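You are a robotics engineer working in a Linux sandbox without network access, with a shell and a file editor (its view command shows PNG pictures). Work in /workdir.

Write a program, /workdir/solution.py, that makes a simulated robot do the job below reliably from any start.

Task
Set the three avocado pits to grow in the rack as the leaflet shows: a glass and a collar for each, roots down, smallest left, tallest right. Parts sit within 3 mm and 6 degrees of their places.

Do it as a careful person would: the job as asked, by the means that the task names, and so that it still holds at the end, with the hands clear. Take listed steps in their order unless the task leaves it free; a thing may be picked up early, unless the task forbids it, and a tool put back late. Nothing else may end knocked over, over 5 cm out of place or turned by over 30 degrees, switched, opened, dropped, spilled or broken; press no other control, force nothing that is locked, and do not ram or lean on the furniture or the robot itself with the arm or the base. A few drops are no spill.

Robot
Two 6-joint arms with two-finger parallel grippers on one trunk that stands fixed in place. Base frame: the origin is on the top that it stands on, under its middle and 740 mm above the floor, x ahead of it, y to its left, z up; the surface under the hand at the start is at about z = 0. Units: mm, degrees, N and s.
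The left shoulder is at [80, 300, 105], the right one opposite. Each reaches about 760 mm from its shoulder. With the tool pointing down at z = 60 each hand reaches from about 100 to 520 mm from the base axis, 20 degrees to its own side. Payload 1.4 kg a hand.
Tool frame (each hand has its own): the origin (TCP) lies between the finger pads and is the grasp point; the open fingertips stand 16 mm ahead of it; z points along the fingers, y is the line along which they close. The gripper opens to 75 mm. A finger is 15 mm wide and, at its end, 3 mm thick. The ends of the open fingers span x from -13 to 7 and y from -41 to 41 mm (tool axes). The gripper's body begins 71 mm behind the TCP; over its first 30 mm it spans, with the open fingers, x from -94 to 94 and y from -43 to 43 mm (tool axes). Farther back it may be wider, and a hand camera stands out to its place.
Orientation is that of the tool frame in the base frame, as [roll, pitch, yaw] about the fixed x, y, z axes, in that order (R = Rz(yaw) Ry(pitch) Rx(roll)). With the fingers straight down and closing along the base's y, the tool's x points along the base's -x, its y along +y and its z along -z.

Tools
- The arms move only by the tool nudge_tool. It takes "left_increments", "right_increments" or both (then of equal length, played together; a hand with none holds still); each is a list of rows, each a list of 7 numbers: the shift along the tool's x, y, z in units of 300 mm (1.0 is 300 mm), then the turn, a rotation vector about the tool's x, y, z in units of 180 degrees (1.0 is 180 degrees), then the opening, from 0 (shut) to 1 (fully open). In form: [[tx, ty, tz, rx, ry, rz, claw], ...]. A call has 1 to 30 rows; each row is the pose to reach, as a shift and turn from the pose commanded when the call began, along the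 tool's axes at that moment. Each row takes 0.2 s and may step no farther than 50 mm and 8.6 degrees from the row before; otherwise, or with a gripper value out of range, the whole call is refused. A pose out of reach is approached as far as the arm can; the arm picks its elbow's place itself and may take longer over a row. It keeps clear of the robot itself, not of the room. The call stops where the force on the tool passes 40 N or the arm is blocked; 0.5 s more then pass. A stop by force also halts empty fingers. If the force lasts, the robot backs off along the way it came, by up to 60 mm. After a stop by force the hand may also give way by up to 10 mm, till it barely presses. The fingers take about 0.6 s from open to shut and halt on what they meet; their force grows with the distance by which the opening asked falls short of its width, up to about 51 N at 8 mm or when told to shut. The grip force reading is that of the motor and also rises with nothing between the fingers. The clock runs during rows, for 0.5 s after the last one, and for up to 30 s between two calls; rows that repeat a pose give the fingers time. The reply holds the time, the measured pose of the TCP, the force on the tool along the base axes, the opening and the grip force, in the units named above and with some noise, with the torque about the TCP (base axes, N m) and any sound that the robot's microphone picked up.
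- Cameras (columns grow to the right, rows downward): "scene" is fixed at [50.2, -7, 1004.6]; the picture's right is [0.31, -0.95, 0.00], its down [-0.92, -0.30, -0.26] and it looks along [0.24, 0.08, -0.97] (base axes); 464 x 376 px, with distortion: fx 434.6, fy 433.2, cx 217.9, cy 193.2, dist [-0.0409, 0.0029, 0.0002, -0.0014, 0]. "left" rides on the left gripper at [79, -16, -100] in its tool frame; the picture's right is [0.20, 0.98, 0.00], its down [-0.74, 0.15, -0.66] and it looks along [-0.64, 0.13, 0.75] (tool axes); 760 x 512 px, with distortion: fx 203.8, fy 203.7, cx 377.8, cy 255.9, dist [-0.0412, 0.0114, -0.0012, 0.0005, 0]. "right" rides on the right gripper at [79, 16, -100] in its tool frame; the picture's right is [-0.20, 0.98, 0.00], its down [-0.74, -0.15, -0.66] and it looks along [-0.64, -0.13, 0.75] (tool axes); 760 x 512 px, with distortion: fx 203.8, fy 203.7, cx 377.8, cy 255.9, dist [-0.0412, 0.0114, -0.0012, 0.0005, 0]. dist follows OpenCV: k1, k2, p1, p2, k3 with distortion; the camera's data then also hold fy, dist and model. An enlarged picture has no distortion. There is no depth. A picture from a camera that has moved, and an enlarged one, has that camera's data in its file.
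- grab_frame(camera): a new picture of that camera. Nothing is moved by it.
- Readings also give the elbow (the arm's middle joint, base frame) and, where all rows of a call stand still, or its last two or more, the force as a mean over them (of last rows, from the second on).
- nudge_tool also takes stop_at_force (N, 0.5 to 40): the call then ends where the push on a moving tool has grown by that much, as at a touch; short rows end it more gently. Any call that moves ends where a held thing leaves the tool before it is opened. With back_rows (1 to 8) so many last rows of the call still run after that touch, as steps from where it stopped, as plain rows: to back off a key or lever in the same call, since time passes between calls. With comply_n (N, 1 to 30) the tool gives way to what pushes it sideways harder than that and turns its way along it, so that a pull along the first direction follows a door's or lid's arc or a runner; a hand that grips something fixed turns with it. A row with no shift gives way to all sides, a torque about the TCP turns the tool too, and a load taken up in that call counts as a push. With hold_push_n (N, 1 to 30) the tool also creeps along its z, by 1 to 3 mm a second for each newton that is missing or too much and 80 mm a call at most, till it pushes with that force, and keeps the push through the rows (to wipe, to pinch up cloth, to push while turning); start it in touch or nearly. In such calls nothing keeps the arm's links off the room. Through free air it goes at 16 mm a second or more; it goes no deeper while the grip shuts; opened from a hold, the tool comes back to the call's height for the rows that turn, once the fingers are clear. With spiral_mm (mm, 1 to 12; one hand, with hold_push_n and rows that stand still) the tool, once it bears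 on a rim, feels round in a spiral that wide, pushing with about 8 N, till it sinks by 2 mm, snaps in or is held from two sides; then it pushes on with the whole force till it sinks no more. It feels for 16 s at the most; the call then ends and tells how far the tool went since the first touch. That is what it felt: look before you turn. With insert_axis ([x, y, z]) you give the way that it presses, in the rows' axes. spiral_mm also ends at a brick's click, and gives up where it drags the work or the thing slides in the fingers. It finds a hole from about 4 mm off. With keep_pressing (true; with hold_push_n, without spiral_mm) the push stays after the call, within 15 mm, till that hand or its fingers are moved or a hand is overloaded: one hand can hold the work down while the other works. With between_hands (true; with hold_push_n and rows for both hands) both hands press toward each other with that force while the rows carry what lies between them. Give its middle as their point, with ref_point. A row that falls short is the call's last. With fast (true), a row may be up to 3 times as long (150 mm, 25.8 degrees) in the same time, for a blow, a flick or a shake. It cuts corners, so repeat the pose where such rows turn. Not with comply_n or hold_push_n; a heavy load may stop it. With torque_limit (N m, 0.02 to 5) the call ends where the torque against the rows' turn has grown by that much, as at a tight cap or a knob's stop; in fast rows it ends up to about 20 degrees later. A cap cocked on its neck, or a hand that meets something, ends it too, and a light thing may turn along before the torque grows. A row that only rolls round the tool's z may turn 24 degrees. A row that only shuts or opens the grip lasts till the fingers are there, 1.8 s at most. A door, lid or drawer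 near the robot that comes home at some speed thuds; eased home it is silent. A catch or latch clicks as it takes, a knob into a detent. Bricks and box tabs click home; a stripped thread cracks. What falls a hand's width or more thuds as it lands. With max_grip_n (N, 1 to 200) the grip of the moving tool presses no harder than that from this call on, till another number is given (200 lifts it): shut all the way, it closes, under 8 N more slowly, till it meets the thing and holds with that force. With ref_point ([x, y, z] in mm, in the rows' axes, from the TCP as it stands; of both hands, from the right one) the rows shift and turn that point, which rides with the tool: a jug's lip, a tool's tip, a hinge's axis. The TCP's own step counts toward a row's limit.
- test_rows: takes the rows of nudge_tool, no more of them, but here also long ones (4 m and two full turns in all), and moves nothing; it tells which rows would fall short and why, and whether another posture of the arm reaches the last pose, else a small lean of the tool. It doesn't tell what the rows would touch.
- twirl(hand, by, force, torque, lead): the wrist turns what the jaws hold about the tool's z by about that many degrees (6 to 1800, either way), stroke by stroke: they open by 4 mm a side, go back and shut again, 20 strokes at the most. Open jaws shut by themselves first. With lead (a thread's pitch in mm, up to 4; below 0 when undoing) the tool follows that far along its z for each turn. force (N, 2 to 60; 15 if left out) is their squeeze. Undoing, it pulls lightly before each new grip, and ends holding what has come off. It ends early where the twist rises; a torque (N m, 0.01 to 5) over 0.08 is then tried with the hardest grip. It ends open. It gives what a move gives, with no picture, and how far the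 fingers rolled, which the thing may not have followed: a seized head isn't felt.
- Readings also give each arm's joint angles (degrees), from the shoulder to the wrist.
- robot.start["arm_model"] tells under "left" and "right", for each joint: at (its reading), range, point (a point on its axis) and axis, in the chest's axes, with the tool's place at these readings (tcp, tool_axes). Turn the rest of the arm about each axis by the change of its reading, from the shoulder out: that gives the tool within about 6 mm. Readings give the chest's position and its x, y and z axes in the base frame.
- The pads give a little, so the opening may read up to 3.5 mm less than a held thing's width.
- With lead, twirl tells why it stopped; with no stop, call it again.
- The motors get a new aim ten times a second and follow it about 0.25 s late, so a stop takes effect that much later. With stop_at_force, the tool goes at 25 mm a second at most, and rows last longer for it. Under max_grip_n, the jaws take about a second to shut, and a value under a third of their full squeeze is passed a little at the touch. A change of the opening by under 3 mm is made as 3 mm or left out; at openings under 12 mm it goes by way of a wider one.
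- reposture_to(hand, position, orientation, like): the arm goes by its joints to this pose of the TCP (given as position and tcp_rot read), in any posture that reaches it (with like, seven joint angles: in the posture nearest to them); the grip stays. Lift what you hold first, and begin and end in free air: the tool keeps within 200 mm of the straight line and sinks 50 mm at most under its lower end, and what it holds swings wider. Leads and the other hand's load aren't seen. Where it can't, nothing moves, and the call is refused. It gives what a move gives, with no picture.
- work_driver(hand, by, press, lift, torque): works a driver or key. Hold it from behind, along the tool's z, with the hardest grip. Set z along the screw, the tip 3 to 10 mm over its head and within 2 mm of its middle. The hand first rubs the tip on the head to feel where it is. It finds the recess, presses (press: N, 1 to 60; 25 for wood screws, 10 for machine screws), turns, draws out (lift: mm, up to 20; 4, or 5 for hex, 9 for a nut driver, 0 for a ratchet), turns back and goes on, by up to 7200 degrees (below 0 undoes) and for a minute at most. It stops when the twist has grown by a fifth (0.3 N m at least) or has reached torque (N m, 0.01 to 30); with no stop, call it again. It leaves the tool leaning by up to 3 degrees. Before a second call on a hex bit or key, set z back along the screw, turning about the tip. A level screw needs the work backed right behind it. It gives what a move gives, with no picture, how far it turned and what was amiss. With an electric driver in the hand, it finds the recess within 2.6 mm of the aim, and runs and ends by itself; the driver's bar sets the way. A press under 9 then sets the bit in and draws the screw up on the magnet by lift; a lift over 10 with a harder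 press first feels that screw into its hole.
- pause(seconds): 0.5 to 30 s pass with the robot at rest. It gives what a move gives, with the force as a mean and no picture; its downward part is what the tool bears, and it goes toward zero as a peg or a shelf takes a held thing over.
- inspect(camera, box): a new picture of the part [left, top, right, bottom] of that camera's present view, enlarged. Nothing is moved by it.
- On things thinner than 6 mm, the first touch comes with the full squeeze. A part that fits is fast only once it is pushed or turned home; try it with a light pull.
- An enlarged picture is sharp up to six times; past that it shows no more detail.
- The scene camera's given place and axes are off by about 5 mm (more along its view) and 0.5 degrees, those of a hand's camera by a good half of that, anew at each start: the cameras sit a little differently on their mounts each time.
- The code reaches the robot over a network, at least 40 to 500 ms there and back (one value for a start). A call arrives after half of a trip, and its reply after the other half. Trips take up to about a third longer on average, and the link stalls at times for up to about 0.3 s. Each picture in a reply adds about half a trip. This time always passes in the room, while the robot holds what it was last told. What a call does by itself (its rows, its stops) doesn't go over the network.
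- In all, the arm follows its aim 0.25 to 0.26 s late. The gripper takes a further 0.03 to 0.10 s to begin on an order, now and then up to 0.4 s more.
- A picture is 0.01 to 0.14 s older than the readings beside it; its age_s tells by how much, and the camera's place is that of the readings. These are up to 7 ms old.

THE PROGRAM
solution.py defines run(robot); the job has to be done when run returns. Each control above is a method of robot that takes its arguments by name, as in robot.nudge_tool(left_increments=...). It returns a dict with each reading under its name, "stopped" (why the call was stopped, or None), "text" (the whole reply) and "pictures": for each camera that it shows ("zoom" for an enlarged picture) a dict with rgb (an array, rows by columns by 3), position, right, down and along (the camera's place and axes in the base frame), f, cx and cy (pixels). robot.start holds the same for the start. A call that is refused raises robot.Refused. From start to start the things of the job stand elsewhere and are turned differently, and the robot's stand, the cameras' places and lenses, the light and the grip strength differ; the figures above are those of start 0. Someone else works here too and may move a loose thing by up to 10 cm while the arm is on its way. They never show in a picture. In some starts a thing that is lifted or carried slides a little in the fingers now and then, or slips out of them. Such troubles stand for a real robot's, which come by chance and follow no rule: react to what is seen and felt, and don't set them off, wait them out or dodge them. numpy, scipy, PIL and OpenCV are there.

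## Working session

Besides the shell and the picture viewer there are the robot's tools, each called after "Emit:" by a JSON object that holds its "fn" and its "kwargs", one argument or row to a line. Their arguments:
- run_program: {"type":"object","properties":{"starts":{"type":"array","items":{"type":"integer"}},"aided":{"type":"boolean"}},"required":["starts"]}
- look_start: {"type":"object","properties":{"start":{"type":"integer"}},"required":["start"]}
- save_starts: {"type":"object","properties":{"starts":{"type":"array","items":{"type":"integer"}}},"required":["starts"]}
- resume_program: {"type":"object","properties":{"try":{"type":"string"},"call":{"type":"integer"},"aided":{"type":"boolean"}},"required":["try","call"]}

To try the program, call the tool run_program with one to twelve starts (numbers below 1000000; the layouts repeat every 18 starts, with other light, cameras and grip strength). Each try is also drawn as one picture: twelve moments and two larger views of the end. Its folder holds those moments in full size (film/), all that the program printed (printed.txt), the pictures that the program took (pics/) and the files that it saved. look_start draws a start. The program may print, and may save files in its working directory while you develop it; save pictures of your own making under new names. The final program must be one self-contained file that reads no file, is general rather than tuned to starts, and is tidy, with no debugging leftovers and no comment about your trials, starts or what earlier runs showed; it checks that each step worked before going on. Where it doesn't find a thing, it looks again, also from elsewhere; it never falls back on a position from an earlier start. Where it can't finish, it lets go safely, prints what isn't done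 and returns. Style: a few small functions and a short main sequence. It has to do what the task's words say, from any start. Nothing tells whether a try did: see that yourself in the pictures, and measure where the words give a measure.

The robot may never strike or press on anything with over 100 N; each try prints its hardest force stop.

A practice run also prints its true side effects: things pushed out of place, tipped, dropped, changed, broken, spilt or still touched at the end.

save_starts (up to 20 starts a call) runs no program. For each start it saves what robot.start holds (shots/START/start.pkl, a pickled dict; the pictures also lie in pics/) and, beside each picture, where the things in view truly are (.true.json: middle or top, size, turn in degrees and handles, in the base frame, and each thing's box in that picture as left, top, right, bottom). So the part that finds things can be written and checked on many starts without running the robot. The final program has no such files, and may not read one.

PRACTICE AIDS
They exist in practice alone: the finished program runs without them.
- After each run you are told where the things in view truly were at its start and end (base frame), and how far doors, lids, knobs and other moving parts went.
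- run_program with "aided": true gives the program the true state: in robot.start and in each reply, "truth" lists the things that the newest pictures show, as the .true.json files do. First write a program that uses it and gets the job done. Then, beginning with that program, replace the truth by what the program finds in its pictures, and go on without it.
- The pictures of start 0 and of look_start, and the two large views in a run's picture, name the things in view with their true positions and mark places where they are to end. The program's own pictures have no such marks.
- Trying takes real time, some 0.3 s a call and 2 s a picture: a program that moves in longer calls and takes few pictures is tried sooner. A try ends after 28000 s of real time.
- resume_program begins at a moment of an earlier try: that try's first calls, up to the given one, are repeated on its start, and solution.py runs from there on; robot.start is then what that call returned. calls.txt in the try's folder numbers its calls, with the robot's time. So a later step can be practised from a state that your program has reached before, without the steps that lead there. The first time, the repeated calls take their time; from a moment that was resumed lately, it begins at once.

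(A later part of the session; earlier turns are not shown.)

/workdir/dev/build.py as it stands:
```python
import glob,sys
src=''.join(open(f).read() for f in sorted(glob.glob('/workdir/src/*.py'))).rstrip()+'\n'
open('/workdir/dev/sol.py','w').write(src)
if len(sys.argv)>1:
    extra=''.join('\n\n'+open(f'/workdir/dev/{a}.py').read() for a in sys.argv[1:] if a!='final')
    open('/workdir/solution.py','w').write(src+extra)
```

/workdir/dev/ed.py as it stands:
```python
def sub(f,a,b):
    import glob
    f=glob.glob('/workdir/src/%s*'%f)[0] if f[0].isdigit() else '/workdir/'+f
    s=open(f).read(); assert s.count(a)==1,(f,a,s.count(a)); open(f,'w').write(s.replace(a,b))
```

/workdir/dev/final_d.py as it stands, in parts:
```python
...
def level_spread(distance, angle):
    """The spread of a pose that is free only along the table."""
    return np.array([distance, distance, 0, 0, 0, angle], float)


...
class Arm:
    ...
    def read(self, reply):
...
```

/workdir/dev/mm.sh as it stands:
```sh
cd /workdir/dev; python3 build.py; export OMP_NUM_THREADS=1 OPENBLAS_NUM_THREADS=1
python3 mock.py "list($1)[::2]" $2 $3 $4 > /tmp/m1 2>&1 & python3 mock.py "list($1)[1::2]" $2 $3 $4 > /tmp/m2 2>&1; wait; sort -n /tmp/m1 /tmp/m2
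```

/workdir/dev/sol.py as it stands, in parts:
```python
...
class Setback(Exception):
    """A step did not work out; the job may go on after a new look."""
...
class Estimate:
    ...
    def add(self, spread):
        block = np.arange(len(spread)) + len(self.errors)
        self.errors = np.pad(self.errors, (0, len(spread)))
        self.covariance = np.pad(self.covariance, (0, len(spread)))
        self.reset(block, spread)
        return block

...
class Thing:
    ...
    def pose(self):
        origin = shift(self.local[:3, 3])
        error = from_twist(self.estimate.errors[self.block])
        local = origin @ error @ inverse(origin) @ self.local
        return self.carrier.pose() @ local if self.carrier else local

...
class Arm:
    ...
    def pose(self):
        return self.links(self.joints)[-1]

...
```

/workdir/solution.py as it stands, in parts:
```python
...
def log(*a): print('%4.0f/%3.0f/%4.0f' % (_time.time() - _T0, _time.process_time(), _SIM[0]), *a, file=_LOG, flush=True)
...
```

```bash
cd /workdir; ls -lat dev | head -12; du -sh runs shots dev view pics start0; du -sm runs/* | sort -n | tail -4; echo st $(du -smc runs/*/st | tail -1) ov $(du -smc runs/*/ov | tail -1); for d in runs/05[2-5]*; do echo $d $(ls $d); done | cut -c1-120; python3 dev/build.py; diff dev/sol.py dev/final_c.py | head -150
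```

```text
total 1076
drwxr-xr-x  3 agent agent   4096 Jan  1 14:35 .
drwxr-xr-x 10 agent agent   4096 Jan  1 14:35 ..
drwxr-xr-x  2 agent agent   4096 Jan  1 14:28 __pycache__
-rw-r--r--  1 agent agent  81217 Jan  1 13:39 sol.py
-rw-r--r--  1 agent agent   6917 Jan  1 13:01 mock.py
-rw-r--r--  1 agent agent   1047 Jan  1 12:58 w3.py
-rw-r--r--  1 agent agent    408 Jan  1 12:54 w2.py
-rw-r--r--  1 agent agent   2849 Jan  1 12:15 cd.py
-rw-r--r--  1 agent agent    882 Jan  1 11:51 cs.py
-rw-r--r--  1 agent agent   2310 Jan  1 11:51 cc.py
-rw-r--r--  1 agent agent  80421 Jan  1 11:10 final_c.py
7.3G	runs
72M	shots
1.1M	dev
14M	view
4.0K	pics
1.3M	start0
130	runs/033_start17
133	runs/034_start17
138	runs/043_start14124
141	runs/049_start207
st 4439 total ov 2659 total
runs/052_start30021 calls.txt film.png printed.txt solution.py
runs/053_start30021 calls.txt film.png printed.txt solution.py
runs/054_start30006 calls.txt film.png log.txt ov printed.txt solution.py st
runs/054_start30008 calls.txt film.png log.txt ov printed.txt solution.py st
runs/054_start30012 calls.txt film.png log.txt ov printed.txt solution.py st
runs/054_start30016 calls.txt film.png log.txt ov printed.txt solution.py st
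runs/055_start30006 calls.txt film.png log.txt ov printed.txt solution.py st
runs/055_start30008 calls.txt film.png log.txt ov printed.txt solution.py st
runs/055_start30012 calls.txt film.png log.txt ov printed.txt solution.py st
runs/055_start30016 calls.txt film.png log.txt ov printed.txt solution.py st
828,834d827
<     def seat(self, step):
<         """That place, centred on the mouth of the part under it."""
<         pose, under = self.place(step), self.placed.get(step - 3)
<         if under:
<             pose[:2, 3] = (under.pose() @ slide(Z, 2 * under.shape.middle - 9))[:2, 3]
<         return pose
< 
836c829
<         """What the part of this step is taken to ride on: a pit's collar, or else the rack."""
---
>         """What centres the part of this step: a pit's collar, or else the rack."""
928,929c921,925
< def send(cell, arm, readings, **options):
<     """Move through these tool readings in one call; tells why it stopped early."""
---
> def send(cell, arm, readings, shut_rows=0, **options):
>     """Move through these tool readings in one call; tells why it stopped early.
> 
>     The fingers go to the arm's gap, after staying shut for so many rows.
>     """
931c927
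<     rows = np.c_[twists, np.full(len(twists), arm.gap / FULL_GAP)].tolist()
---
>     rows = np.c_[twists, (np.arange(len(twists)) >= shut_rows) * arm.gap / FULL_GAP].tolist()
1138c1134
<     other, view = cell.other(arm), arm.camera.view
---
>     other = cell.other(arm)
1141,1143c1137
<     seen = moved(inverse(cameras), [points.mean(0)])[:, 0]
<     aim = unit(seen) @ (0, -0.4, 0.92) * view.contains(view.project(seen), 50)
<     aimed = aim > min(0.95, np.sort(aim)[-200])
---
>     aimed = unit(moved(inverse(cameras), [points.mean(0)])[:, 0]) @ (0, -0.4, 0.92) > 0.95
1564a1559
> PRESSES = np.array([6.5, 6.5, 0, 0])
1655,1664d1649
< def check_sight(cell, arm, guide):
<     """Look at the held part and the thing that it goes into; the rack can stand in for that."""
<     check_hold(cell, arm)
<     guide_seen, part_seen = look_all_round(cell, [guide, arm.held])
<     if not (guide_seen and part_seen):
<         keep_track(cell)
<         if not (part_seen and look_all_round(cell, [cell.rack])[0]):
<             raise Setback(f"the {arm.held.name} and the {guide.name} don't show as expected")
< 
< 
1666,1671c1651,1653
<     """Carry the held part over its place, line it up by sight and let it go there.
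< 
<     A collar or a pit goes the last of the way by its weight, so that the arm never bears on
<     a glass. A pit rolls askew unless it is well centred and leaves the fingers gently.
<     """
<     part, depth, bearer = arm.held, arm.held.kind.depth, cell.bearer(step)
---
>     """Carry the held part over its place, line it up by sight, lower it and let it go."""
>     part, kind = arm.held, arm.held.kind
>     under = cell.bearer(step)
1674,1675c1656,1660
<     def tool(height):
<         return tool_for(arm, cell.seat(step) @ azimuth, height)
---
>     def seat():
>         pose = cell.place(step)
>         if part.is_pit:
>             pose[:2, 3] = moved(under.pose(), [(0, 0, 15)])[0, :2]
>         return pose @ azimuth
1677c1662
<     def line_up(height, tolerance, reach=0, guide=bearer):
---
>     def line_up(height, tolerance, reach):
1679c1664,1667
<         check_sight(cell, arm, guide)
---
>         check_hold(cell, arm)
>         if not all(look_all_round(cell, [under, part])):
>             keep_track(cell)
>             raise Setback(f"the {part.name} and the {under.name} don't show as expected")
1681c1669
<         settle(cell, arm, tool(height), (tolerance, tolerance, min(1.5, 0.6 * height)), point)
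---
>         settle(cell, arm, tool_for(arm, seat(), height), (tolerance, tolerance, 1.5), point)
1683,1684c1671,1672
<     watch_from_side(cell, arm, tool(0))
<     if part.is_pit:
---
>     watch_from_side(cell, arm, tool_for(arm, seat()))
>     if under is not cell.rack:
1686c1674
<     line_up(depth + 8, 1.5)
---
>     line_up(kind.depth + 8, 1.5, 0)
1688,1695c1676,1679
<         line_up(depth + 3, 1.2, depth)
<         lower(cell, arm, tool(10))
<         line_up(4, 1)
<         set_fingers(cell, arm, 0, max_grip_n=3)
<         over_rim = moved(inverse(bearer.pose()) @ tool(0), [FINGERTIP])[0, Z] - COLLAR_TOP
<         line_up(1.3 - min(over_rim, 0), 0.35)
<     elif part.shape.colour == CLAY:
<         line_up(depth + 1, 0.3, -4, cell.placed[step - 3])
---
>         line_up(kind.depth + 3, 1.2, kind.depth)
>         lower(cell, arm, tool_for(arm, seat(), 10))
>         line_up(4, 0.5, 0)
>         bed_in(cell, arm, under, seat())
1697,1699c1681,1696
<         line_up(depth + 3, 0.5)
<         lower(cell, arm, tool(2))
<     let_go(cell, arm, cell.seat(step) @ azimuth, BEDDED if part.is_pit else SEATED, bearer)
---
>         line_up(kind.depth + 3, 0.5, 0)
>         lower(cell, arm, tool_for(arm, seat(), 2))
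>         let_go(cell, arm, seat(), SEATED, under)
> 
> 
> def bed_in(cell, arm, collar, seat):
>     """Touch a pit into the collar's cone, which centres it, or else it rolls askew.
> 
>     The fingers open in the same move, so that the arm bears on the glass for a moment only.
>     """
>     over_rim = moved(inverse(collar.pose()) @ tool_for(arm, seat), [FINGERTIP])[0, Z] - COLLAR_TOP
>     tools = tool_for(arm, seat, max(0, 1.5 - over_rim) - PRESSES)
>     arm.gap = open_gap(arm.held)
>     send(cell, arm, arm.reading_at(arm.solve(tools)), shut_rows=1)
>     cell.estimate.loosen(collar.block, level_spread(0.7, 0))
>     let_go(cell, arm, seat, BEDDED, collar)
1723,1733d1719
< def lift_clear(cell, arm):
<     """Grip the held part firmly, and raise it straight out of whatever it is in or on."""
<     part, balls = arm.held, arm.held.shape.balls
<     for lift in slide(Z, np.arange(0, part.kind.depth + HOVER, 5)):
<         room = room_around(cell, moved(lift @ part.pose(), balls[:, :3]), part) - balls[:, 3]
<         if room.min() > 15:
<             break
<     set_fingers(cell, arm, 0, max_grip_n=part.kind.force)
<     glide(cell, arm, lift @ arm.pose())
< 
< 
1793,1794d1778
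<     if arm.held:
<         lift_clear(cell, arm)
```

```bash
cd /workdir; rm -rf runs/*/st runs/*/ov; du -sh runs; cp dev/sol.py dev/final_d.py
cat > dev/sab3.py <<'EOF'
# dev only: one forced setback per step just before letting go
_let_go = let_go; _DONE = set()
def let_go(cell, arm, pose, freedom, carrier=None):
    k = len(cell.placed)
    if carrier: log('REL #%d' % _N[0], arm.held.name, (arm.held.pose() - pose)[:3, 3])
    if carrier and k not in _DONE and k > 1:
        _DONE.add(k); raise Setback('forced')
    _let_go(cell, arm, pose, freedom, carrier)
EOF
python3 dev/build.py hooks sab3
```

```text
302M	runs
```

Emit:
{"fn": "run_program", "kwargs": {
  "starts": [30018],
  "aided": true
}}

```text
start 30018: the program ran to its end; ended at 1188 s after 859 calls; force stops 0; side effects: none; picture: runs/058_start30018/film.png
truly, at the start (base frame, mm): sprouting rack middle [328.0, 22.0, 41.0], turned 163.0 degrees; tall glass middle [366.0, 198.0, 45.0], turned 25.0 degrees; pit collar middle [127.0, 140.0, 12.0], turned -133.0 degrees; tall glass middle [437.0, 231.0, 45.0], turned 46.0 degrees; pit collar middle [221.0, 184.0, 12.0], turned -17.0 degrees; tall glass middle [493.0, 338.0, 45.0], turned -104.0 degrees; pit collar middle [314.0, 331.0, 12.0], turned -112.0 degrees; split avocado pit middle [342.0, -154.0, 17.0], turned 49.0 degrees; budding avocado pit middle [172.0, -146.0, 17.0], turned 22.0 degrees; leafy avocado pit middle [423.0, -241.0, 17.0], turned 51.0 degrees; red cup middle [342.0, 424.0, 23.0], turned -90.0 degrees; cup lid middle [432.0, 420.0, 11.0], turned -90.0 degrees; cup lid middle [252.0, 416.0, 11.0], turned -90.0 degrees; purple cup middle [432.0, 513.0, 23.0], turned -90.0 degrees; white cup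 middle [342.0, 513.0, 23.0], turned -90.0 degrees; cup lid middle [252.0, 509.0, 11.0], turned -90.0 degrees
truly, at the end (base frame, mm): sprouting rack middle [328.0, 22.0, 41.0], turned 163.0 degrees; tall glass middle [329.0, 21.0, 65.0], turned -43.0 degrees; pit collar middle [254.0, 44.0, 113.0], turned -169.0 degrees; tall glass middle [254.0, 44.0, 65.0], turned 19.0 degrees; pit collar middle [329.0, 21.0, 113.0], turned 28.0 degrees; tall glass middle [403.0, 0.0, 65.0], turned -158.0 degrees; pit collar middle [402.0, -1.0, 113.0], turned -130.0 degrees; split avocado pit middle [402.0, 0.0, 120.0], turned 81.0 degrees; budding avocado pit middle [329.0, 20.0, 123.0], turned 68.0 degrees; leafy avocado pit middle [253.0, 44.0, 141.0], turned 46.0 degrees; red cup middle [342.0, 424.0, 23.0], turned -90.0 degrees; cup lid middle [252.0, 416.0, 11.0], turned -90.0 degrees; cup lid middle [432.0, 420.0, 11.0], turned -90.0 degrees; white cup middle [342.0, 513.0, 23.0], turned -90.0 degrees; purple cup middle [432.0, 513.0, 23.0], turned -90.0 degrees; cup lid middle [252.0, 509.0, 11.0], turned -90.0 degrees
Setback: forced.
Setback: forced.
Setback: forced.
Setback: forced.
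Setback: forced.
Setback: forced.
Setback: forced.
All parts are in place.
```

```bash
cd /workdir/dev; python3 - <<'EOF'
from ed import sub
sub('50','''    cell.broken |= "crash" in (reply.get("heard") or "")
''','''    if "crash" in (reply.get("heard") or ""):
        cell.broken = True
        raise Setback("glass was heard to break")
''')
EOF
python3 build.py final; cp ../solution.py final_d.py
grep -h -o "'heard': '[^']*'" ../runs/*/log.txt | sed 's/[0-9.]\+/N/g' | sort | uniq -c | sort -rn | head; awk 'length>100' ../solution.py | wc -l
python3 - <<'EOF'
import ast,re,collections
s=open('/workdir/solution.py').read();t=ast.parse(s)
names=[n.name for n in ast.walk(t) if isinstance(n,(ast.FunctionDef,ast.ClassDef))]+[x.id for n in t.body if isinstance(n,ast.Assign) for x in ast.walk(n) if isinstance(x,ast.Name) and isinstance(x.ctx,ast.Store)]
print('unused',[n for n in names if len(re.findall(r'\b'+n+r'\b',s))<2])
print('longest',sorted(((n.end_lineno-n.lineno+1,n.name) for n in ast.walk(t) if isinstance(n,ast.FunctionDef)),reverse=True)[:6])
print(re.findall(r'.*(?:trial|debug|earlier|open\(|print\().*',s))
EOF
sed -n '/^def check_sight/,/^def sits_in_place/p' ../solution.py
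```

```text
     68 'heard': 'thud'
      4 'heard': 'crash, thud'
      3 'heard': 'crash'
      2 'heard': 'thud, thud'
      1 'heard': 'crash, thud, thud, thud, thud'
      1 'heard': 'crash, crash'
0
unused ['level_spread']
longest [(35, 'put_in'), (34, 'observe'), (30, 'likely_poses'), (29, 'go_and_face'), (25, 'search'), (23, 'fit_outline')]
['            print(f"Setback: {setback}.")', '    print("Not in place: " + ", ".join(missing) if missing else "All parts are in place.")']
def check_sight(cell, arm, guide):
    """Look at the held part and the thing that it goes into; the rack can stand in for that."""
    check_hold(cell, arm)
    guide_seen, part_seen = look_all_round(cell, [guide, arm.held])
    if not (guide_seen and part_seen):
        keep_track(cell)
        if not (part_seen and look_all_round(cell, [cell.rack])[0]):
            raise Setback(f"the {arm.held.name} and the {guide.name} don't show as expected")


def put_in(cell, arm, step):
    """Carry the held part over its place, line it up by sight and let it go there.

    A collar or a pit goes the last of the way by its weight, so that the arm never bears on
    a glass. A pit rolls askew unless it is well centred and leaves the fingers gently.
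    """
    part, depth, bearer = arm.held, arm.held.kind.depth, cell.bearer(step)
    azimuth = carry_over(cell, arm, cell.place(step))

    def tool(height):
        return tool_for(arm, cell.seat(step) @ azimuth, height)

    def line_up(height, tolerance, reach=0, guide=bearer):
        """Hold the part so high over its seat, truest at this reach below its origin."""
        check_sight(cell, arm, guide)
        point = moved(inverse(arm.pose()) @ part.pose(), [(0, 0, -reach)])[0]
        settle(cell, arm, tool(height), (tolerance, tolerance, min(1.5, 0.6 * height)), point)

    watch_from_side(cell, arm, tool(0))
    if part.is_pit:
        look_all_round(cell, [cell.rack])
    line_up(depth + 8, 1.5)
    if part.is_pit:
        line_up(depth + 3, 1.2, depth)
        lower(cell, arm, tool(10))
        line_up(4, 1)
        set_fingers(cell, arm, 0, max_grip_n=3)
        over_rim = moved(inverse(bearer.pose()) @ tool(0), [FINGERTIP])[0, Z] - COLLAR_TOP
        line_up(1.3 - min(over_rim, 0), 0.35)
    elif part.shape.colour == CLAY:
        line_up(depth + 1, 0.3, -4, cell.placed[step - 3])
    else:
        line_up(depth + 3, 0.5)
        lower(cell, arm, tool(2))
    let_go(cell, arm, cell.seat(step) @ azimuth, BEDDED if part.is_pit else SEATED, bearer)


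def put_down(cell, arm, rest):
    """Leave the held part on the table."""
    rest = rest @ carry_over(cell, arm, rest)
    look_all_round(cell, [arm.held])
    lower(cell, arm, tool_for(arm, rest, 1))
    let_go(cell, arm, rest, ON_TABLE)


def lower(cell, arm, tool):
    """Go down slowly, and come back up if something is in the way."""
    start = arm.pose()
    way = twist_between(start, tool)
    shares = np.linspace(0, 1, min(int(length(way) / 4), 28) + 2)[1:]
    line = start @ from_twist(np.outer(shares, way))
    send(cell, arm, arm.reading_at(arm.solve(line)), stop_at_force=18)
    check_hold(cell, arm)
    if arm.pose()[Z, 3] - tool[Z, 3] > 4.5:
        glide(cell, arm, slide(Z, HOVER) @ start)
        raise Setback(f"the {arm.held.name} doesn't go in")


def lift_clear(cell, arm):
    """Grip the held part firmly, and raise it straight out of whatever it is in or on."""
    part, balls = arm.held, arm.held.shape.balls
    for lift in slide(Z, np.arange(0, part.kind.depth + HOVER, 5)):
        room = room_around(cell, moved(lift @ part.pose(), balls[:, :3]), part) - balls[:, 3]
        if room.min() > 15:
            break
    set_fingers(cell, arm, 0, max_grip_n=part.kind.force)
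    glide(cell, arm, lift @ arm.pose())


def let_go(cell, arm, pose, freedom, carrier=None):
    part, arm.held = arm.held, None
    part.put(pose, freedom, carrier)
    set_fingers(cell, arm, open_gap(part))
    glide(cell, arm, backed_off(arm.pose()))


def sits_in_place(cell, part, step):
```

```bash
cd /workdir; nproc; timeout 570 bash dev/mm.sh 'range(18,34)' q move | cut -c1-330
```

```text
2
```

```bash
cd /workdir/dev; pgrep -fa mock.py; wc -c /tmp/m1 /tmp/m2; cat /tmp/m1 /tmp/m2 | cut -c1-300; python3 - <<'EOF'
from ed import sub
sub('30','''def level_spread(distance, angle):
    """The spread of a pose that is free only along the table."""
    return np.array([distance, distance, 0, 0, 0, angle], float)


''','')
EOF
python3 build.py final; cp ../solution.py final_d.py; export OMP_NUM_THREADS=1 OPENBLAS_NUM_THREADS=1; time (python3 mock.py "[36,38,40]" move fall > /tmp/m1 2>&1 & python3 mock.py "[37,39,41]" move fall > /tmp/m2 2>&1; wait); cat /tmp/m1 /tmp/m2 | cut -c1-300
```

```text
0 /tmp/m1
0 /tmp/m2
0 total
36 OK 188c 255p 1564r 119s 1 pick 2 10:Lg-70 HAND4s 19:Lg90 HAND7s 9:Lc-90 HAND5s 15:Lc-180 HAND3s 20:Rs75 31:Rb90 40:Rl120 DOWN 23:Rl82
38 OK 161c 237p 1316r 53s 2 pick 5 7:Lg110 HAND6s 15:Lc-180 HAND3s 29:Rs90 25:Lb82 21:Rl75
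40 OK 161c 276p 1301r 67s 1 pick 4 48:Rc-24 8:Lc110 HAND9s 26:Rs60 30:Rb90 40:Rl105 DOWN 21:Rl82
37 OK 202c 393p 1708r 107s 1 pick 5 5:Lg-130 HAND3s 8:Lc110 HAND9s 19:Rc-160 HAND3s 40:Rs120 DOWN 23:Rs75 47:Rb82 DOWN 25:Lb90 41:Rl120 DOWN 22:Ll82
39 OK 181c 287p 1507r 88s 3 let_go 8 STAYr 7:Lg110 HAND6s 11:Lc-90 HAND5s 42:Rs120 DOWN 21:Ls82 40:Rb105 DOWN 24:Rb75 28:Rl60
41 OK 202c 340p 1808r 121s 4 pick 3 STAYr 5:Lg-130 HAND4s 7:Lc-180 HAND4s 9:Lc-160 HAND3s 43:Rs-60 DOWN 23:Ls82 45:Rb-75 DOWN 23:Lb82 41:Rl120 DOWN 23:Ll82
real	5m18.358s
user	8m33.777s
sys	0m38.171s
```

```bash
cd /workdir; cmp solution.py dev/final_d.py && tail -22 solution.py
```

```text
    keep_track(cell)


def run(robot):
    cell = Cell(robot)
    for _ in range(50):
        try:
            find_all(cell)
            do_step(cell, cell.open_steps()[0])
            if not cell.open_steps():
                review(cell)
        except Setback as setback:
            print(f"Setback: {setback}.")
            cell.setbacks += 1
            withdraw(cell)
        if not cell.open_steps() or cell.setbacks > PATIENCE or cell.broken:
            break
    missing = [cell.parts[step].name for step in cell.open_steps()]
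    missing += ["a glass that broke"] * cell.broken
    if missing:
        withdraw(cell)
    print("Not in place: " + ", ".join(missing) if missing else "All parts are in place.")
```

Emit:
{"fn": "run_program", "kwargs": {
  "starts": [30029,30030,30031,30032,30033,30034,30035,30036,30037,30038,30039,30040]
}}

```text
start 30029: the program ran to its end; ended at 678 s after 553 calls; force stops 0; side effects: none; picture: runs/059_start30029/film.png
truly, at the start (base frame, mm): sprouting rack middle [307.0, -237.0, 41.0], turned -168.0 degrees; tall glass middle [314.0, -51.0, 45.0], turned -118.0 degrees; pit collar middle [221.0, -5.0, 12.0], turned -83.0 degrees; tall glass middle [404.0, 48.0, 45.0], turned -123.0 degrees; pit collar middle [209.0, 138.0, 12.0], turned 8.0 degrees; tall glass middle [491.0, 144.0, 45.0], turned 121.0 degrees; pit collar middle [315.0, 128.0, 12.0], turned 166.0 degrees; split avocado pit middle [297.0, -369.0, 17.0], turned 9.0 degrees; budding avocado pit middle [208.0, -387.0, 17.0], turned 0.0 degrees; leafy avocado pit middle [430.0, -456.0, 17.0], turned 29.0 degrees; purple cup middle [432.0, 313.0, 23.0], turned -90.0 degrees; white cup middle [342.0, 313.0, 23.0], turned -90.0 degrees; red cup middle [342.0, 224.0, 23.0], turned -90.0 degrees; cup lid middle [432.0, 220.0, 11.0], turned -90.0 degrees; yellow cup middle [432.0, 402.0, 23.0], turned -90.0 degrees; green cup middle [342.0, 402.0, 23.0], turned -90.0 degrees
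truly, at the end (base frame, mm): sprouting rack middle [307.0, -237.0, 41.0], turned -168.0 degrees; tall glass middle [383.0, -222.0, 65.0], turned -166.0 degrees; pit collar middle [383.0, -222.0, 113.0], turned -162.0 degrees; tall glass middle [307.0, -238.0, 65.0], turned -159.0 degrees; pit collar middle [230.0, -254.0, 113.0], turned -63.0 degrees; tall glass middle [231.0, -254.0, 65.0], turned 45.0 degrees; pit collar middle [307.0, -237.0, 113.0], turned 101.0 degrees; split avocado pit middle [383.0, -222.0, 120.0], turned -18.0 degrees; budding avocado pit middle [306.0, -237.0, 123.0], turned 28.0 degrees; leafy avocado pit middle [230.0, -254.0, 141.0], turned -109.0 degrees; cup lid middle [252.0, 216.0, 11.0], turned -90.0 degrees; red cup middle [342.0, 224.0, 23.0], turned -90.0 degrees; pit nursery leaflet middle [595.0, -190.0, 133.0], turned -90.0 degrees; cup lid middle [432.0, 220.0, 11.0], turned -90.0 degrees; cup lid middle [252.0, 309.0, 11.0], turned -90.0 degrees; white cup middle [342.0, 313.0, 23.0], turned -90.0 degrees
Setback: the right arm fell short: stopped in row 5 (right hand): the held thing left the tool; the commanded pose is now the measured one.
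Setback: the collar isn't where it was.
All parts are in place.

start 30030: the program ran to its end; ended at 624 s after 498 calls; force stops 0; side effects: none; picture: runs/059_start30030/film.png
truly, at the start (base frame, mm): sprouting rack middle [370.0, -61.0, 41.0], turned 174.0 degrees; tall glass middle [333.0, 102.0, 45.0], turned 161.0 degrees; pit collar middle [224.0, 155.0, 12.0], turned -42.0 degrees; tall glass middle [457.0, 151.0, 45.0], turned -132.0 degrees; pit collar middle [323.0, 181.0, 12.0], turned -100.0 degrees; tall glass middle [496.0, 293.0, 45.0], turned 92.0 degrees; pit collar middle [420.0, 246.0, 12.0], turned -37.0 degrees; split avocado pit middle [275.0, -231.0, 17.0], turned 16.0 degrees; budding avocado pit middle [184.0, -212.0, 17.0], turned 22.0 degrees; leafy avocado pit middle [452.0, -225.0, 17.0], turned 53.0 degrees; red cup middle [342.0, 424.0, 23.0], turned -90.0 degrees; cup lid middle [432.0, 420.0, 11.0], turned -90.0 degrees; cup lid middle [252.0, 416.0, 11.0], turned -90.0 degrees; purple cup middle [432.0, 513.0, 23.0], turned -90.0 degrees; white cup middle [342.0, 513.0, 23.0], turned -90.0 degrees; cup lid middle [252.0, 509.0, 11.0], turned -90.0 degrees
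truly, at the end (base frame, mm): sprouting rack middle [370.0, -61.0, 41.0], turned 174.0 degrees; tall glass middle [448.0, -68.0, 65.0], turned 153.0 degrees; pit collar middle [292.0, -54.0, 113.0], turned -66.0 degrees; tall glass middle [371.0, -61.0, 65.0], turned -154.0 degrees; pit collar middle [448.0, -68.0, 113.0], turned -133.0 degrees; tall glass middle [293.0, -54.0, 65.0], turned 39.0 degrees; pit collar middle [370.0, -62.0, 113.0], turned -31.0 degrees; split avocado pit middle [448.0, -68.0, 120.0], turned 64.0 degrees; budding avocado pit middle [371.0, -62.0, 123.0], turned 66.0 degrees; leafy avocado pit middle [292.0, -54.0, 141.0], turned 65.0 degrees; red cup middle [342.0, 424.0, 23.0], turned -90.0 degrees; cup lid middle [252.0, 416.0, 11.0], turned -90.0 degrees; cup lid middle [432.0, 420.0, 11.0], turned -90.0 degrees; pit nursery leaflet middle [629.0, -47.0, 133.0], turned -91.0 degrees
Setback: the right arm fell short: stopped in row 5 (right hand): the held thing left the tool; the commanded pose is now the measured one.
All parts are in place.

start 30031: the program ran to its end; ended at 701 s after 520 calls; force stops 0; side effects: none; picture: runs/059_start30031/film.png
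truly, at the start (base frame, mm): sprouting rack middle [312.0, -279.0, 41.0], turned -107.0 degrees; tall glass middle [417.0, -67.0, 45.0], turned -79.0 degrees; pit collar middle [165.0, -136.0, 12.0], turned -85.0 degrees; tall glass middle [534.0, -53.0, 45.0], turned -26.0 degrees; pit collar middle [189.0, 20.0, 12.0], turned 118.0 degrees; tall glass middle [421.0, 15.0, 45.0], turned -72.0 degrees; pit collar middle [265.0, -82.0, 12.0], turned -86.0 degrees; split avocado pit middle [336.0, -503.0, 17.0], turned 5.0 degrees; budding avocado pit middle [169.0, -455.0, 17.0], turned 45.0 degrees; leafy avocado pit middle [396.0, -522.0, 17.0], turned 47.0 degrees; yellow cup middle [432.0, 302.0, 23.0], turned -90.0 degrees; green cup middle [342.0, 302.0, 23.0], turned -90.0 degrees; purple cup middle [432.0, 213.0, 23.0], turned -90.0 degrees; white cup middle [342.0, 213.0, 23.0], turned -90.0 degrees; cup lid middle [462.0, 410.0, 11.0], turned -90.0 degrees; cup lid middle [252.0, 302.0, 11.0], turned -90.0 degrees
truly, at the end (base frame, mm): sprouting rack middle [312.0, -279.0, 41.0], turned -107.0 degrees; tall glass middle [335.0, -205.0, 65.0], turned -116.0 degrees; pit collar middle [289.0, -353.0, 113.0], turned 178.0 degrees; tall glass middle [290.0, -353.0, 65.0], turned -54.0 degrees; pit collar middle [312.0, -279.0, 113.0], turned 30.0 degrees; tall glass middle [313.0, -279.0, 65.0], turned -111.0 degrees; pit collar middle [336.0, -205.0, 113.0], turned -142.0 degrees; split avocado pit middle [336.0, -205.0, 120.0], turned -6.0 degrees; budding avocado pit middle [312.0, -279.0, 123.0], turned 16.0 degrees; leafy avocado pit middle [289.0, -353.0, 141.0], turned -59.0 degrees; pit nursery leaflet middle [593.0, -349.0, 133.0], turned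 -97.0 degrees; red cup middle [342.0, 124.0, 23.0], turned -90.0 degrees; cup lid middle [432.0, 120.0, 11.0], turned -90.0 degrees
All parts are in place.

start 30032: the program ran to its end; ended at 799 s after 556 calls; force stops 0; side effects: none; picture: runs/059_start30032/film.png
truly, at the start (base frame, mm): sprouting rack middle [262.0, 7.0, 41.0], turned -177.0 degrees; tall glass middle [447.0, 207.0, 45.0], turned 89.0 degrees; pit collar middle [250.0, 130.0, 12.0], turned -41.0 degrees; tall glass middle [351.0, 167.0, 45.0], turned 83.0 degrees; pit collar middle [232.0, 311.0, 12.0], turned -43.0 degrees; tall glass middle [448.0, 289.0, 45.0], turned 46.0 degrees; pit collar middle [329.0, 270.0, 12.0], turned 108.0 degrees; split avocado pit middle [299.0, -233.0, 17.0], turned 40.0 degrees; budding avocado pit middle [205.0, -235.0, 17.0], turned -13.0 degrees; leafy avocado pit middle [419.0, -255.0, 17.0], turned 28.0 degrees; cup lid middle [432.0, 420.0, 11.0], turned -90.0 degrees; red cup middle [342.0, 424.0, 23.0], turned -90.0 degrees; cup lid middle [252.0, 416.0, 11.0], turned -90.0 degrees; purple cup middle [432.0, 513.0, 23.0], turned -90.0 degrees; white cup middle [342.0, 513.0, 23.0], turned -90.0 degrees; cup lid middle [252.0, 509.0, 11.0], turned -90.0 degrees
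truly, at the end (base frame, mm): sprouting rack middle [262.0, 7.0, 41.0], turned -177.0 degrees; tall glass middle [262.0, 6.0, 65.0], turned 73.0 degrees; pit collar middle [263.0, 7.0, 113.0], turned 13.0 degrees; tall glass middle [340.0, 10.0, 65.0], turned 67.0 degrees; pit collar middle [184.0, 2.0, 113.0], turned -39.0 degrees; tall glass middle [184.0, 2.0, 65.0], turned -31.0 degrees; pit collar middle [341.0, 10.0, 113.0], turned 31.0 degrees; split avocado pit middle [340.0, 10.0, 120.0], turned 83.0 degrees; budding avocado pit middle [263.0, 6.0, 123.0], turned 11.0 degrees; leafy avocado pit middle [185.0, 2.0, 141.0], turned 83.0 degrees; cup lid middle [252.0, 416.0, 11.0], turned -90.0 degrees; red cup middle [342.0, 424.0, 23.0], turned -90.0 degrees; cup lid middle [432.0, 420.0, 11.0], turned -90.0 degrees; cup lid middle [252.0, 509.0, 11.0], turned -90.0 degrees; white cup middle [342.0, 513.0, 23.0], turned -90.0 degrees; pit nursery leaflet middle [604.0, 26.0, 133.0], turned -86.0 degrees
Setback: the budding pit doesn't go in.
All parts are in place.

start 30033: the program ran to its end; ended at 589 s after 519 calls; force stops 0; side effects: none; picture: runs/059_start30033/film.png
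truly, at the start (base frame, mm): sprouting rack middle [326.0, 14.0, 41.0], turned -80.0 degrees; tall glass middle [397.0, 231.0, 45.0], turned -87.0 degrees; pit collar middle [116.0, 136.0, 12.0], turned 66.0 degrees; tall glass middle [481.0, 94.0, 45.0], turned 119.0 degrees; pit collar middle [228.0, 297.0, 12.0], turned -95.0 degrees; tall glass middle [476.0, 245.0, 45.0], turned 86.0 degrees; pit collar middle [314.0, 246.0, 12.0], turned -57.0 degrees; split avocado pit middle [354.0, -187.0, 17.0], turned 12.0 degrees; budding avocado pit middle [267.0, -197.0, 17.0], turned 2.0 degrees; leafy avocado pit middle [470.0, -242.0, 17.0], turned 64.0 degrees; cup lid middle [432.0, 420.0, 11.0], turned -90.0 degrees; red cup middle [342.0, 424.0, 23.0], turned -90.0 degrees; cup lid middle [252.0, 416.0, 11.0], turned -90.0 degrees; purple cup middle [432.0, 513.0, 23.0], turned -90.0 degrees; white cup middle [342.0, 513.0, 23.0], turned -90.0 degrees; cup lid middle [252.0, 509.0, 11.0], turned -90.0 degrees
truly, at the end (base frame, mm): sprouting rack middle [326.0, 14.0, 41.0], turned -80.0 degrees; tall glass middle [313.0, 91.0, 65.0], turned -149.0 degrees; pit collar middle [340.0, -62.0, 113.0], turned -15.0 degrees; tall glass middle [340.0, -63.0, 65.0], turned 105.0 degrees; pit collar middle [327.0, 14.0, 113.0], turned 144.0 degrees; tall glass middle [327.0, 14.0, 65.0], turned 34.0 degrees; pit collar middle [312.0, 91.0, 113.0], turned -47.0 degrees; split avocado pit middle [312.0, 91.0, 120.0], turned 70.0 degrees; budding avocado pit middle [327.0, 14.0, 123.0], turned -41.0 degrees; leafy avocado pit middle [341.0, -62.0, 141.0], turned 60.0 degrees; cup lid middle [252.0, 416.0, 11.0], turned -90.0 degrees; red cup middle [342.0, 424.0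, 23.0], turned -90.0 degrees; cup lid middle [432.0, 420.0, 11.0], turned -90.0 degrees; cup lid middle [252.0, 509.0, 11.0], turned -90.0 degrees
Setback: the collar isn't where it was.
All parts are in place.

start 30034: the program ran to its end; ended at 639 s after 575 calls; force stops 0; side effects: none; picture: runs/059_start30034/film.png
truly, at the start (base frame, mm): sprouting rack middle [289.0, 98.0, 41.0], turned -169.0 degrees; tall glass middle [390.0, 235.0, 45.0], turned -58.0 degrees; pit collar middle [232.0, 244.0, 12.0], turned -132.0 degrees; tall glass middle [473.0, 149.0, 45.0], turned -152.0 degrees; pit collar middle [208.0, 331.0, 12.0], turned 93.0 degrees; tall glass middle [472.0, 215.0, 45.0], turned 90.0 degrees; pit collar middle [317.0, 263.0, 12.0], turned -91.0 degrees; split avocado pit middle [214.0, -225.0, 17.0], turned 8.0 degrees; budding avocado pit middle [131.0, -87.0, 17.0], turned -5.0 degrees; leafy avocado pit middle [423.0, -112.0, 17.0], turned 56.0 degrees; red cup middle [342.0, 424.0, 23.0], turned -90.0 degrees; cup lid middle [432.0, 420.0, 11.0], turned -90.0 degrees; cup lid middle [252.0, 416.0, 11.0], turned -90.0 degrees; purple cup middle [432.0, 513.0, 23.0], turned -90.0 degrees; white cup middle [342.0, 513.0, 23.0], turned -90.0 degrees; cup lid middle [252.0, 509.0, 11.0], turned -90.0 degrees
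truly, at the end (base frame, mm): sprouting rack middle [289.0, 98.0, 41.0], turned -169.0 degrees; tall glass middle [367.0, 113.0, 65.0], turned -70.0 degrees; pit collar middle [290.0, 97.0, 113.0], turned -92.0 degrees; tall glass middle [213.0, 82.0, 65.0], turned 157.0 degrees; pit collar middle [214.0, 81.0, 113.0], turned 4.0 degrees; tall glass middle [290.0, 98.0, 65.0], turned 97.0 degrees; pit collar middle [367.0, 113.0, 113.0], turned -150.0 degrees; split avocado pit middle [366.0, 113.0, 120.0], turned 102.0 degrees; budding avocado pit middle [291.0, 97.0, 123.0], turned 93.0 degrees; leafy avocado pit middle [213.0, 82.0, 141.0], turned 103.0 degrees; cup lid middle [252.0, 416.0, 11.0], turned -90.0 degrees; red cup middle [342.0, 424.0, 23.0], turned -90.0 degrees; cup lid middle [432.0, 420.0, 11.0], turned -90.0 degrees; cup lid middle [252.0, 509.0, 11.0], turned -90.0 degrees; white cup middle [342.0, 513.0, 23.0], turned -90.0 degrees; pit nursery leaflet middle [621.0, 57.0, 133.0], turned -93.0 degrees
Setback: the budding pit doesn't sit in its place.
All parts are in place.

start 30035: the program ran to its end; ended at 695 s after 514 calls; force stops 0; side effects: none; picture: runs/059_start30035/film.png
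truly, at the start (base frame, mm): sprouting rack middle [257.0, 57.0, 41.0], turned -159.0 degrees; tall glass middle [303.0, 250.0, 45.0], turned -152.0 degrees; pit collar middle [153.0, 226.0, 12.0], turned 162.0 degrees; tall glass middle [400.0, 194.0, 45.0], turned -89.0 degrees; pit collar middle [219.0, 324.0, 12.0], turned 175.0 degrees; tall glass middle [493.0, 296.0, 45.0], turned 125.0 degrees; pit collar middle [386.0, 308.0, 12.0], turned -15.0 degrees; split avocado pit middle [261.0, -241.0, 17.0], turned 14.0 degrees; budding avocado pit middle [148.0, -199.0, 17.0], turned 43.0 degrees; leafy avocado pit middle [449.0, -109.0, 17.0], turned 39.0 degrees; red cup middle [342.0, 424.0, 23.0], turned -90.0 degrees; cup lid middle [432.0, 420.0, 11.0], turned -90.0 degrees; cup lid middle [252.0, 416.0, 11.0], turned -90.0 degrees; purple cup middle [432.0, 513.0, 23.0], turned -90.0 degrees; white cup middle [342.0, 513.0, 23.0], turned -90.0 degrees; cup lid middle [252.0, 509.0, 11.0], turned -90.0 degrees
truly, at the end (base frame, mm): sprouting rack middle [257.0, 57.0, 41.0], turned -159.0 degrees; tall glass middle [257.0, 57.0, 65.0], turned 177.0 degrees; pit collar middle [185.0, 29.0, 113.0], turned 175.0 degrees; tall glass middle [185.0, 29.0, 65.0], turned -146.0 degrees; pit collar middle [258.0, 57.0, 113.0], turned -165.0 degrees; tall glass middle [331.0, 86.0, 65.0], turned 78.0 degrees; pit collar middle [331.0, 85.0, 113.0], turned -75.0 degrees; split avocado pit middle [331.0, 85.0, 120.0], turned 74.0 degrees; budding avocado pit middle [258.0, 57.0, 123.0], turned 101.0 degrees; leafy avocado pit middle [185.0, 29.0, 141.0], turned 101.0 degrees; cup lid middle [252.0, 416.0, 11.0], turned -90.0 degrees; red cup middle [342.0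, 424.0, 23.0], turned -90.0 degrees
All parts are in place.

start 30036: the program ran to its end; ended at 570 s after 495 calls; force stops 0; side effects: none; picture: runs/059_start30036/film.png
truly, at the start (base frame, mm): sprouting rack middle [328.0, 22.0, 41.0], turned 163.0 degrees; tall glass middle [366.0, 198.0, 45.0], turned 25.0 degrees; pit collar middle [127.0, 140.0, 12.0], turned -133.0 degrees; tall glass middle [437.0, 231.0, 45.0], turned 46.0 degrees; pit collar middle [221.0, 184.0, 12.0], turned -17.0 degrees; tall glass middle [493.0, 338.0, 45.0], turned -104.0 degrees; pit collar middle [314.0, 331.0, 12.0], turned -112.0 degrees; split avocado pit middle [342.0, -154.0, 17.0], turned 49.0 degrees; budding avocado pit middle [172.0, -146.0, 17.0], turned 22.0 degrees; leafy avocado pit middle [423.0, -241.0, 17.0], turned 51.0 degrees; red cup middle [342.0, 424.0, 23.0], turned -90.0 degrees; cup lid middle [432.0, 420.0, 11.0], turned -90.0 degrees; cup lid middle [252.0, 416.0, 11.0], turned -90.0 degrees; purple cup middle [432.0, 513.0, 23.0], turned -90.0 degrees; white cup middle [342.0, 513.0, 23.0], turned -90.0 degrees; cup lid middle [252.0, 509.0, 11.0], turned -90.0 degrees
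truly, at the end (base frame, mm): sprouting rack middle [328.0, 22.0, 41.0], turned 163.0 degrees; tall glass middle [328.0, 22.0, 65.0], turned -41.0 degrees; pit collar middle [254.0, 44.0, 113.0], turned -151.0 degrees; tall glass middle [253.0, 44.0, 65.0], turned 13.0 degrees; pit collar middle [403.0, -2.0, 113.0], turned 25.0 degrees; tall glass middle [403.0, -1.0, 65.0], turned -163.0 degrees; pit collar middle [328.0, 23.0, 113.0], turned 119.0 degrees; split avocado pit middle [403.0, -2.0, 120.0], turned 73.0 degrees; budding avocado pit middle [329.0, 23.0, 123.0], turned 94.0 degrees; leafy avocado pit middle [254.0, 45.0, 141.0], turned 84.0 degrees; pit nursery leaflet middle [628.0, -7.0, 133.0], turned -88.0 degrees; cup lid middle [252.0, 416.0, 11.0], turned -90.0 degrees; red cup middle [342.0, 424.0, 23.0], turned -90.0 degrees; cup lid middle [432.0, 420.0, 11.0], turned -90.0 degrees; cup lid middle [252.0, 509.0, 11.0], turned -90.0 degrees; white cup middle [342.0, 513.0, 23.0], turned -90.0 degrees
Setback: the split pit doesn't sit in its place.
All parts are in place.

start 30037: the program ran to its end; ended at 727 s after 604 calls; force stops 0; side effects: none; picture: runs/059_start30037/film.png
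truly, at the start (base frame, mm): sprouting rack middle [381.0, -18.0, 41.0], turned -1.0 degrees; tall glass middle [202.0, 36.0, 45.0], turned 81.0 degrees; pit collar middle [135.0, 193.0, 12.0], turned -102.0 degrees; tall glass middle [301.0, 107.0, 45.0], turned 134.0 degrees; pit collar middle [261.0, 266.0, 12.0], turned -168.0 degrees; tall glass middle [433.0, 150.0, 45.0], turned 102.0 degrees; pit collar middle [259.0, 189.0, 12.0], turned -94.0 degrees; split avocado pit middle [337.0, -226.0, 17.0], turned 28.0 degrees; budding avocado pit middle [231.0, -217.0, 17.0], turned 39.0 degrees; leafy avocado pit middle [439.0, -182.0, 17.0], turned 61.0 degrees; red cup middle [342.0, 424.0, 23.0], turned -90.0 degrees; cup lid middle [432.0, 420.0, 11.0], turned -90.0 degrees; cup lid middle [252.0, 416.0, 11.0], turned -90.0 degrees; purple cup middle [432.0, 513.0, 23.0], turned -90.0 degrees; white cup middle [342.0, 513.0, 23.0], turned -90.0 degrees; cup lid middle [252.0, 509.0, 11.0], turned -90.0 degrees
truly, at the end (base frame, mm): sprouting rack middle [381.0, -18.0, 41.0], turned -1.0 degrees; tall glass middle [460.0, -19.0, 65.0], turned 9.0 degrees; pit collar middle [459.0, -19.0, 113.0], turned 158.0 degrees; tall glass middle [382.0, -18.0, 65.0], turned 162.0 degrees; pit collar middle [382.0, -18.0, 113.0], turned 112.0 degrees; tall glass middle [304.0, -16.0, 65.0], turned 74.0 degrees; pit collar middle [305.0, -16.0, 113.0], turned -46.0 degrees; split avocado pit middle [305.0, -16.0, 120.0], turned 80.0 degrees; budding avocado pit middle [383.0, -19.0, 123.0], turned 70.0 degrees; leafy avocado pit middle [459.0, -18.0, 141.0], turned 58.0 degrees; red cup middle [342.0, 424.0, 23.0], turned -90.0 degrees; cup lid middle [252.0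, 416.0, 11.0], turned -90.0 degrees; cup lid middle [432.0, 420.0, 11.0], turned -90.0 degrees; pit nursery leaflet middle [640.0, 31.0, 133.0], turned -91.0 degrees; white cup middle [342.0, 513.0, 23.0], turned -90.0 degrees; cup lid middle [252.0, 509.0, 11.0], turned -90.0 degrees
Setback: the collar isn't where it was.
Setback: the split pit doesn't sit in its place.
All parts are in place.

start 30038: the program ran to its end; ended at 564 s after 520 calls; force stops 0; side effects: none; picture: runs/059_start30038/film.png
truly, at the start (base frame, mm): sprouting rack middle [289.0, 7.0, 41.0], turned -78.0 degrees; tall glass middle [346.0, 203.0, 45.0], turned -74.0 degrees; pit collar middle [98.0, 117.0, 12.0], turned 80.0 degrees; tall glass middle [435.0, 110.0, 45.0], turned -166.0 degrees; pit collar middle [247.0, 261.0, 12.0], turned -115.0 degrees; tall glass middle [444.0, 255.0, 45.0], turned -83.0 degrees; pit collar middle [362.0, 309.0, 12.0], turned -89.0 degrees; split avocado pit middle [289.0, -218.0, 17.0], turned 48.0 degrees; budding avocado pit middle [129.0, -152.0, 17.0], turned -3.0 degrees; leafy avocado pit middle [418.0, -188.0, 17.0], turned 39.0 degrees; red cup middle [342.0, 424.0, 23.0], turned -90.0 degrees; cup lid middle [432.0, 420.0, 11.0], turned -90.0 degrees; cup lid middle [252.0, 416.0, 11.0], turned -90.0 degrees; purple cup middle [432.0, 513.0, 23.0], turned -90.0 degrees; white cup middle [342.0, 513.0, 23.0], turned -90.0 degrees; cup lid middle [252.0, 509.0, 11.0], turned -90.0 degrees
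truly, at the end (base frame, mm): sprouting rack middle [289.0, 7.0, 41.0], turned -78.0 degrees; tall glass middle [289.0, 8.0, 65.0], turned -97.0 degrees; pit collar middle [305.0, -70.0, 113.0], turned 13.0 degrees; tall glass middle [304.0, -70.0, 65.0], turned 178.0 degrees; pit collar middle [289.0, 9.0, 113.0], turned -111.0 degrees; tall glass middle [273.0, 84.0, 65.0], turned -131.0 degrees; pit collar middle [274.0, 84.0, 113.0], turned 161.0 degrees; split avocado pit middle [274.0, 84.0, 120.0], turned 31.0 degrees; budding avocado pit middle [289.0, 9.0, 123.0], turned 72.0 degrees; leafy avocado pit middle [305.0, -70.0, 141.0], turned 61.0 degrees; cup lid middle [252.0, 416.0, 11.0], turned -90.0 degrees; red cup middle [342.0, 424.0, 23.0], turned -90.0 degrees; pit nursery leaflet middle [587.0, -39.0, 133.0], turned -93.0 degrees
All parts are in place.

start 30039: the program ran to its end; ended at 654 s after 529 calls; force stops 0; side effects: none; picture: runs/059_start30039/film.png
truly, at the start (base frame, mm): sprouting rack middle [321.0, -70.0, 41.0], turned 6.0 degrees; tall glass middle [330.0, 120.0, 45.0], turned 52.0 degrees; pit collar middle [220.0, 56.0, 12.0], turned 7.0 degrees; tall glass middle [456.0, 148.0, 45.0], turned 133.0 degrees; pit collar middle [213.0, 161.0, 12.0], turned -116.0 degrees; tall glass middle [371.0, 191.0, 45.0], turned -81.0 degrees; pit collar middle [298.0, 222.0, 12.0], turned 12.0 degrees; split avocado pit middle [366.0, -255.0, 17.0], turned 27.0 degrees; budding avocado pit middle [231.0, -348.0, 17.0], turned 49.0 degrees; leafy avocado pit middle [454.0, -269.0, 17.0], turned 37.0 degrees; red cup middle [342.0, 324.0, 23.0], turned -90.0 degrees; cup lid middle [432.0, 320.0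, 11.0], turned -90.0 degrees; purple cup middle [432.0, 413.0, 23.0], turned -90.0 degrees; white cup middle [342.0, 413.0, 23.0], turned -90.0 degrees; cup lid middle [252.0, 316.0, 11.0], turned -90.0 degrees; cup lid middle [252.0, 409.0, 11.0], turned -90.0 degrees
truly, at the end (base frame, mm): sprouting rack middle [321.0, -70.0, 41.0], turned 6.0 degrees; tall glass middle [243.0, -79.0, 65.0], turned 51.0 degrees; pit collar middle [321.0, -70.0, 113.0], turned 16.0 degrees; tall glass middle [399.0, -61.0, 65.0], turned 122.0 degrees; pit collar middle [399.0, -61.0, 113.0], turned -148.0 degrees; tall glass middle [321.0, -70.0, 65.0], turned -116.0 degrees; pit collar middle [243.0, -79.0, 113.0], turned 7.0 degrees; split avocado pit middle [243.0, -79.0, 120.0], turned 68.0 degrees; budding avocado pit middle [321.0, -71.0, 123.0], turned 66.0 degrees; leafy avocado pit middle [399.0, -61.0, 141.0], turned 56.0 degrees; cup lid middle [252.0, 316.0, 11.0], turned -90.0 degrees; red cup middle [342.0, 324.0, 23.0], turned -90.0 degrees; cup lid middle [432.0, 320.0, 11.0], turned -90.0 degrees; white cup middle [342.0, 413.0, 23.0], turned -90.0 degrees; cup lid middle [252.0, 409.0, 11.0], turned -90.0 degrees; purple cup middle [432.0, 413.0, 23.0], turned -90.0 degrees
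Setback: the right arm fell short: stopped in row 10 (right hand): the held thing left the tool; the commanded pose is now the measured one.
All parts are in place.

start 30040: the program ran to its end; ended at 608 s after 530 calls; force stops 0; side effects: none; picture: runs/059_start30040/film.png
truly, at the start (base frame, mm): sprouting rack middle [363.0, -4.0, 41.0], turned 20.0 degrees; tall glass middle [330.0, 236.0, 45.0], turned -100.0 degrees; pit collar middle [259.0, 182.0, 12.0], turned -97.0 degrees; tall glass middle [389.0, 223.0, 45.0], turned -92.0 degrees; pit collar middle [243.0, 331.0, 12.0], turned -140.0 degrees; tall glass middle [486.0, 330.0, 45.0], turned 112.0 degrees; pit collar middle [338.0, 316.0, 12.0], turned -132.0 degrees; split avocado pit middle [335.0, -223.0, 17.0], turned 52.0 degrees; budding avocado pit middle [119.0, -107.0, 17.0], turned 49.0 degrees; leafy avocado pit middle [456.0, -261.0, 17.0], turned 50.0 degrees; red cup middle [342.0, 424.0, 23.0], turned -90.0 degrees; cup lid middle [432.0, 420.0, 11.0], turned -90.0 degrees; cup lid middle [252.0, 416.0, 11.0], turned -90.0 degrees; purple cup middle [432.0, 513.0, 23.0], turned -90.0 degrees; white cup middle [342.0, 513.0, 23.0], turned -90.0 degrees; cup lid middle [252.0, 509.0, 11.0], turned -90.0 degrees
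truly, at the end (base frame, mm): sprouting rack middle [363.0, -4.0, 41.0], turned 20.0 degrees; tall glass middle [362.0, -4.0, 65.0], turned -129.0 degrees; pit collar middle [290.0, -31.0, 113.0], turned -83.0 degrees; tall glass middle [437.0, 22.0, 65.0], turned -83.0 degrees; pit collar middle [437.0, 23.0, 113.0], turned 133.0 degrees; tall glass middle [290.0, -30.0, 65.0], turned 41.0 degrees; pit collar middle [361.0, -4.0, 113.0], turned -133.0 degrees; split avocado pit middle [290.0, -31.0, 120.0], turned 81.0 degrees; budding avocado pit middle [361.0, -4.0, 123.0], turned 92.0 degrees; leafy avocado pit middle [437.0, 24.0, 141.0], turned 70.0 degrees; red cup middle [342.0, 424.0, 23.0], turned -90.0 degrees; cup lid middle [252.0, 416.0, 11.0], turned -90.0 degrees; cup lid middle [432.0, 420.0, 11.0], turned -90.0 degrees; pit nursery leaflet middle [642.0, 42.0, 133.0], turned -90.0 degrees; white cup middle [342.0, 513.0, 23.0], turned -90.0 degrees; cup lid middle [252.0, 509.0, 11.0], turned -90.0 degrees
Setback: the collar isn't where it was.
Setback: the budding pit doesn't sit in its place.
All parts are in place.
```

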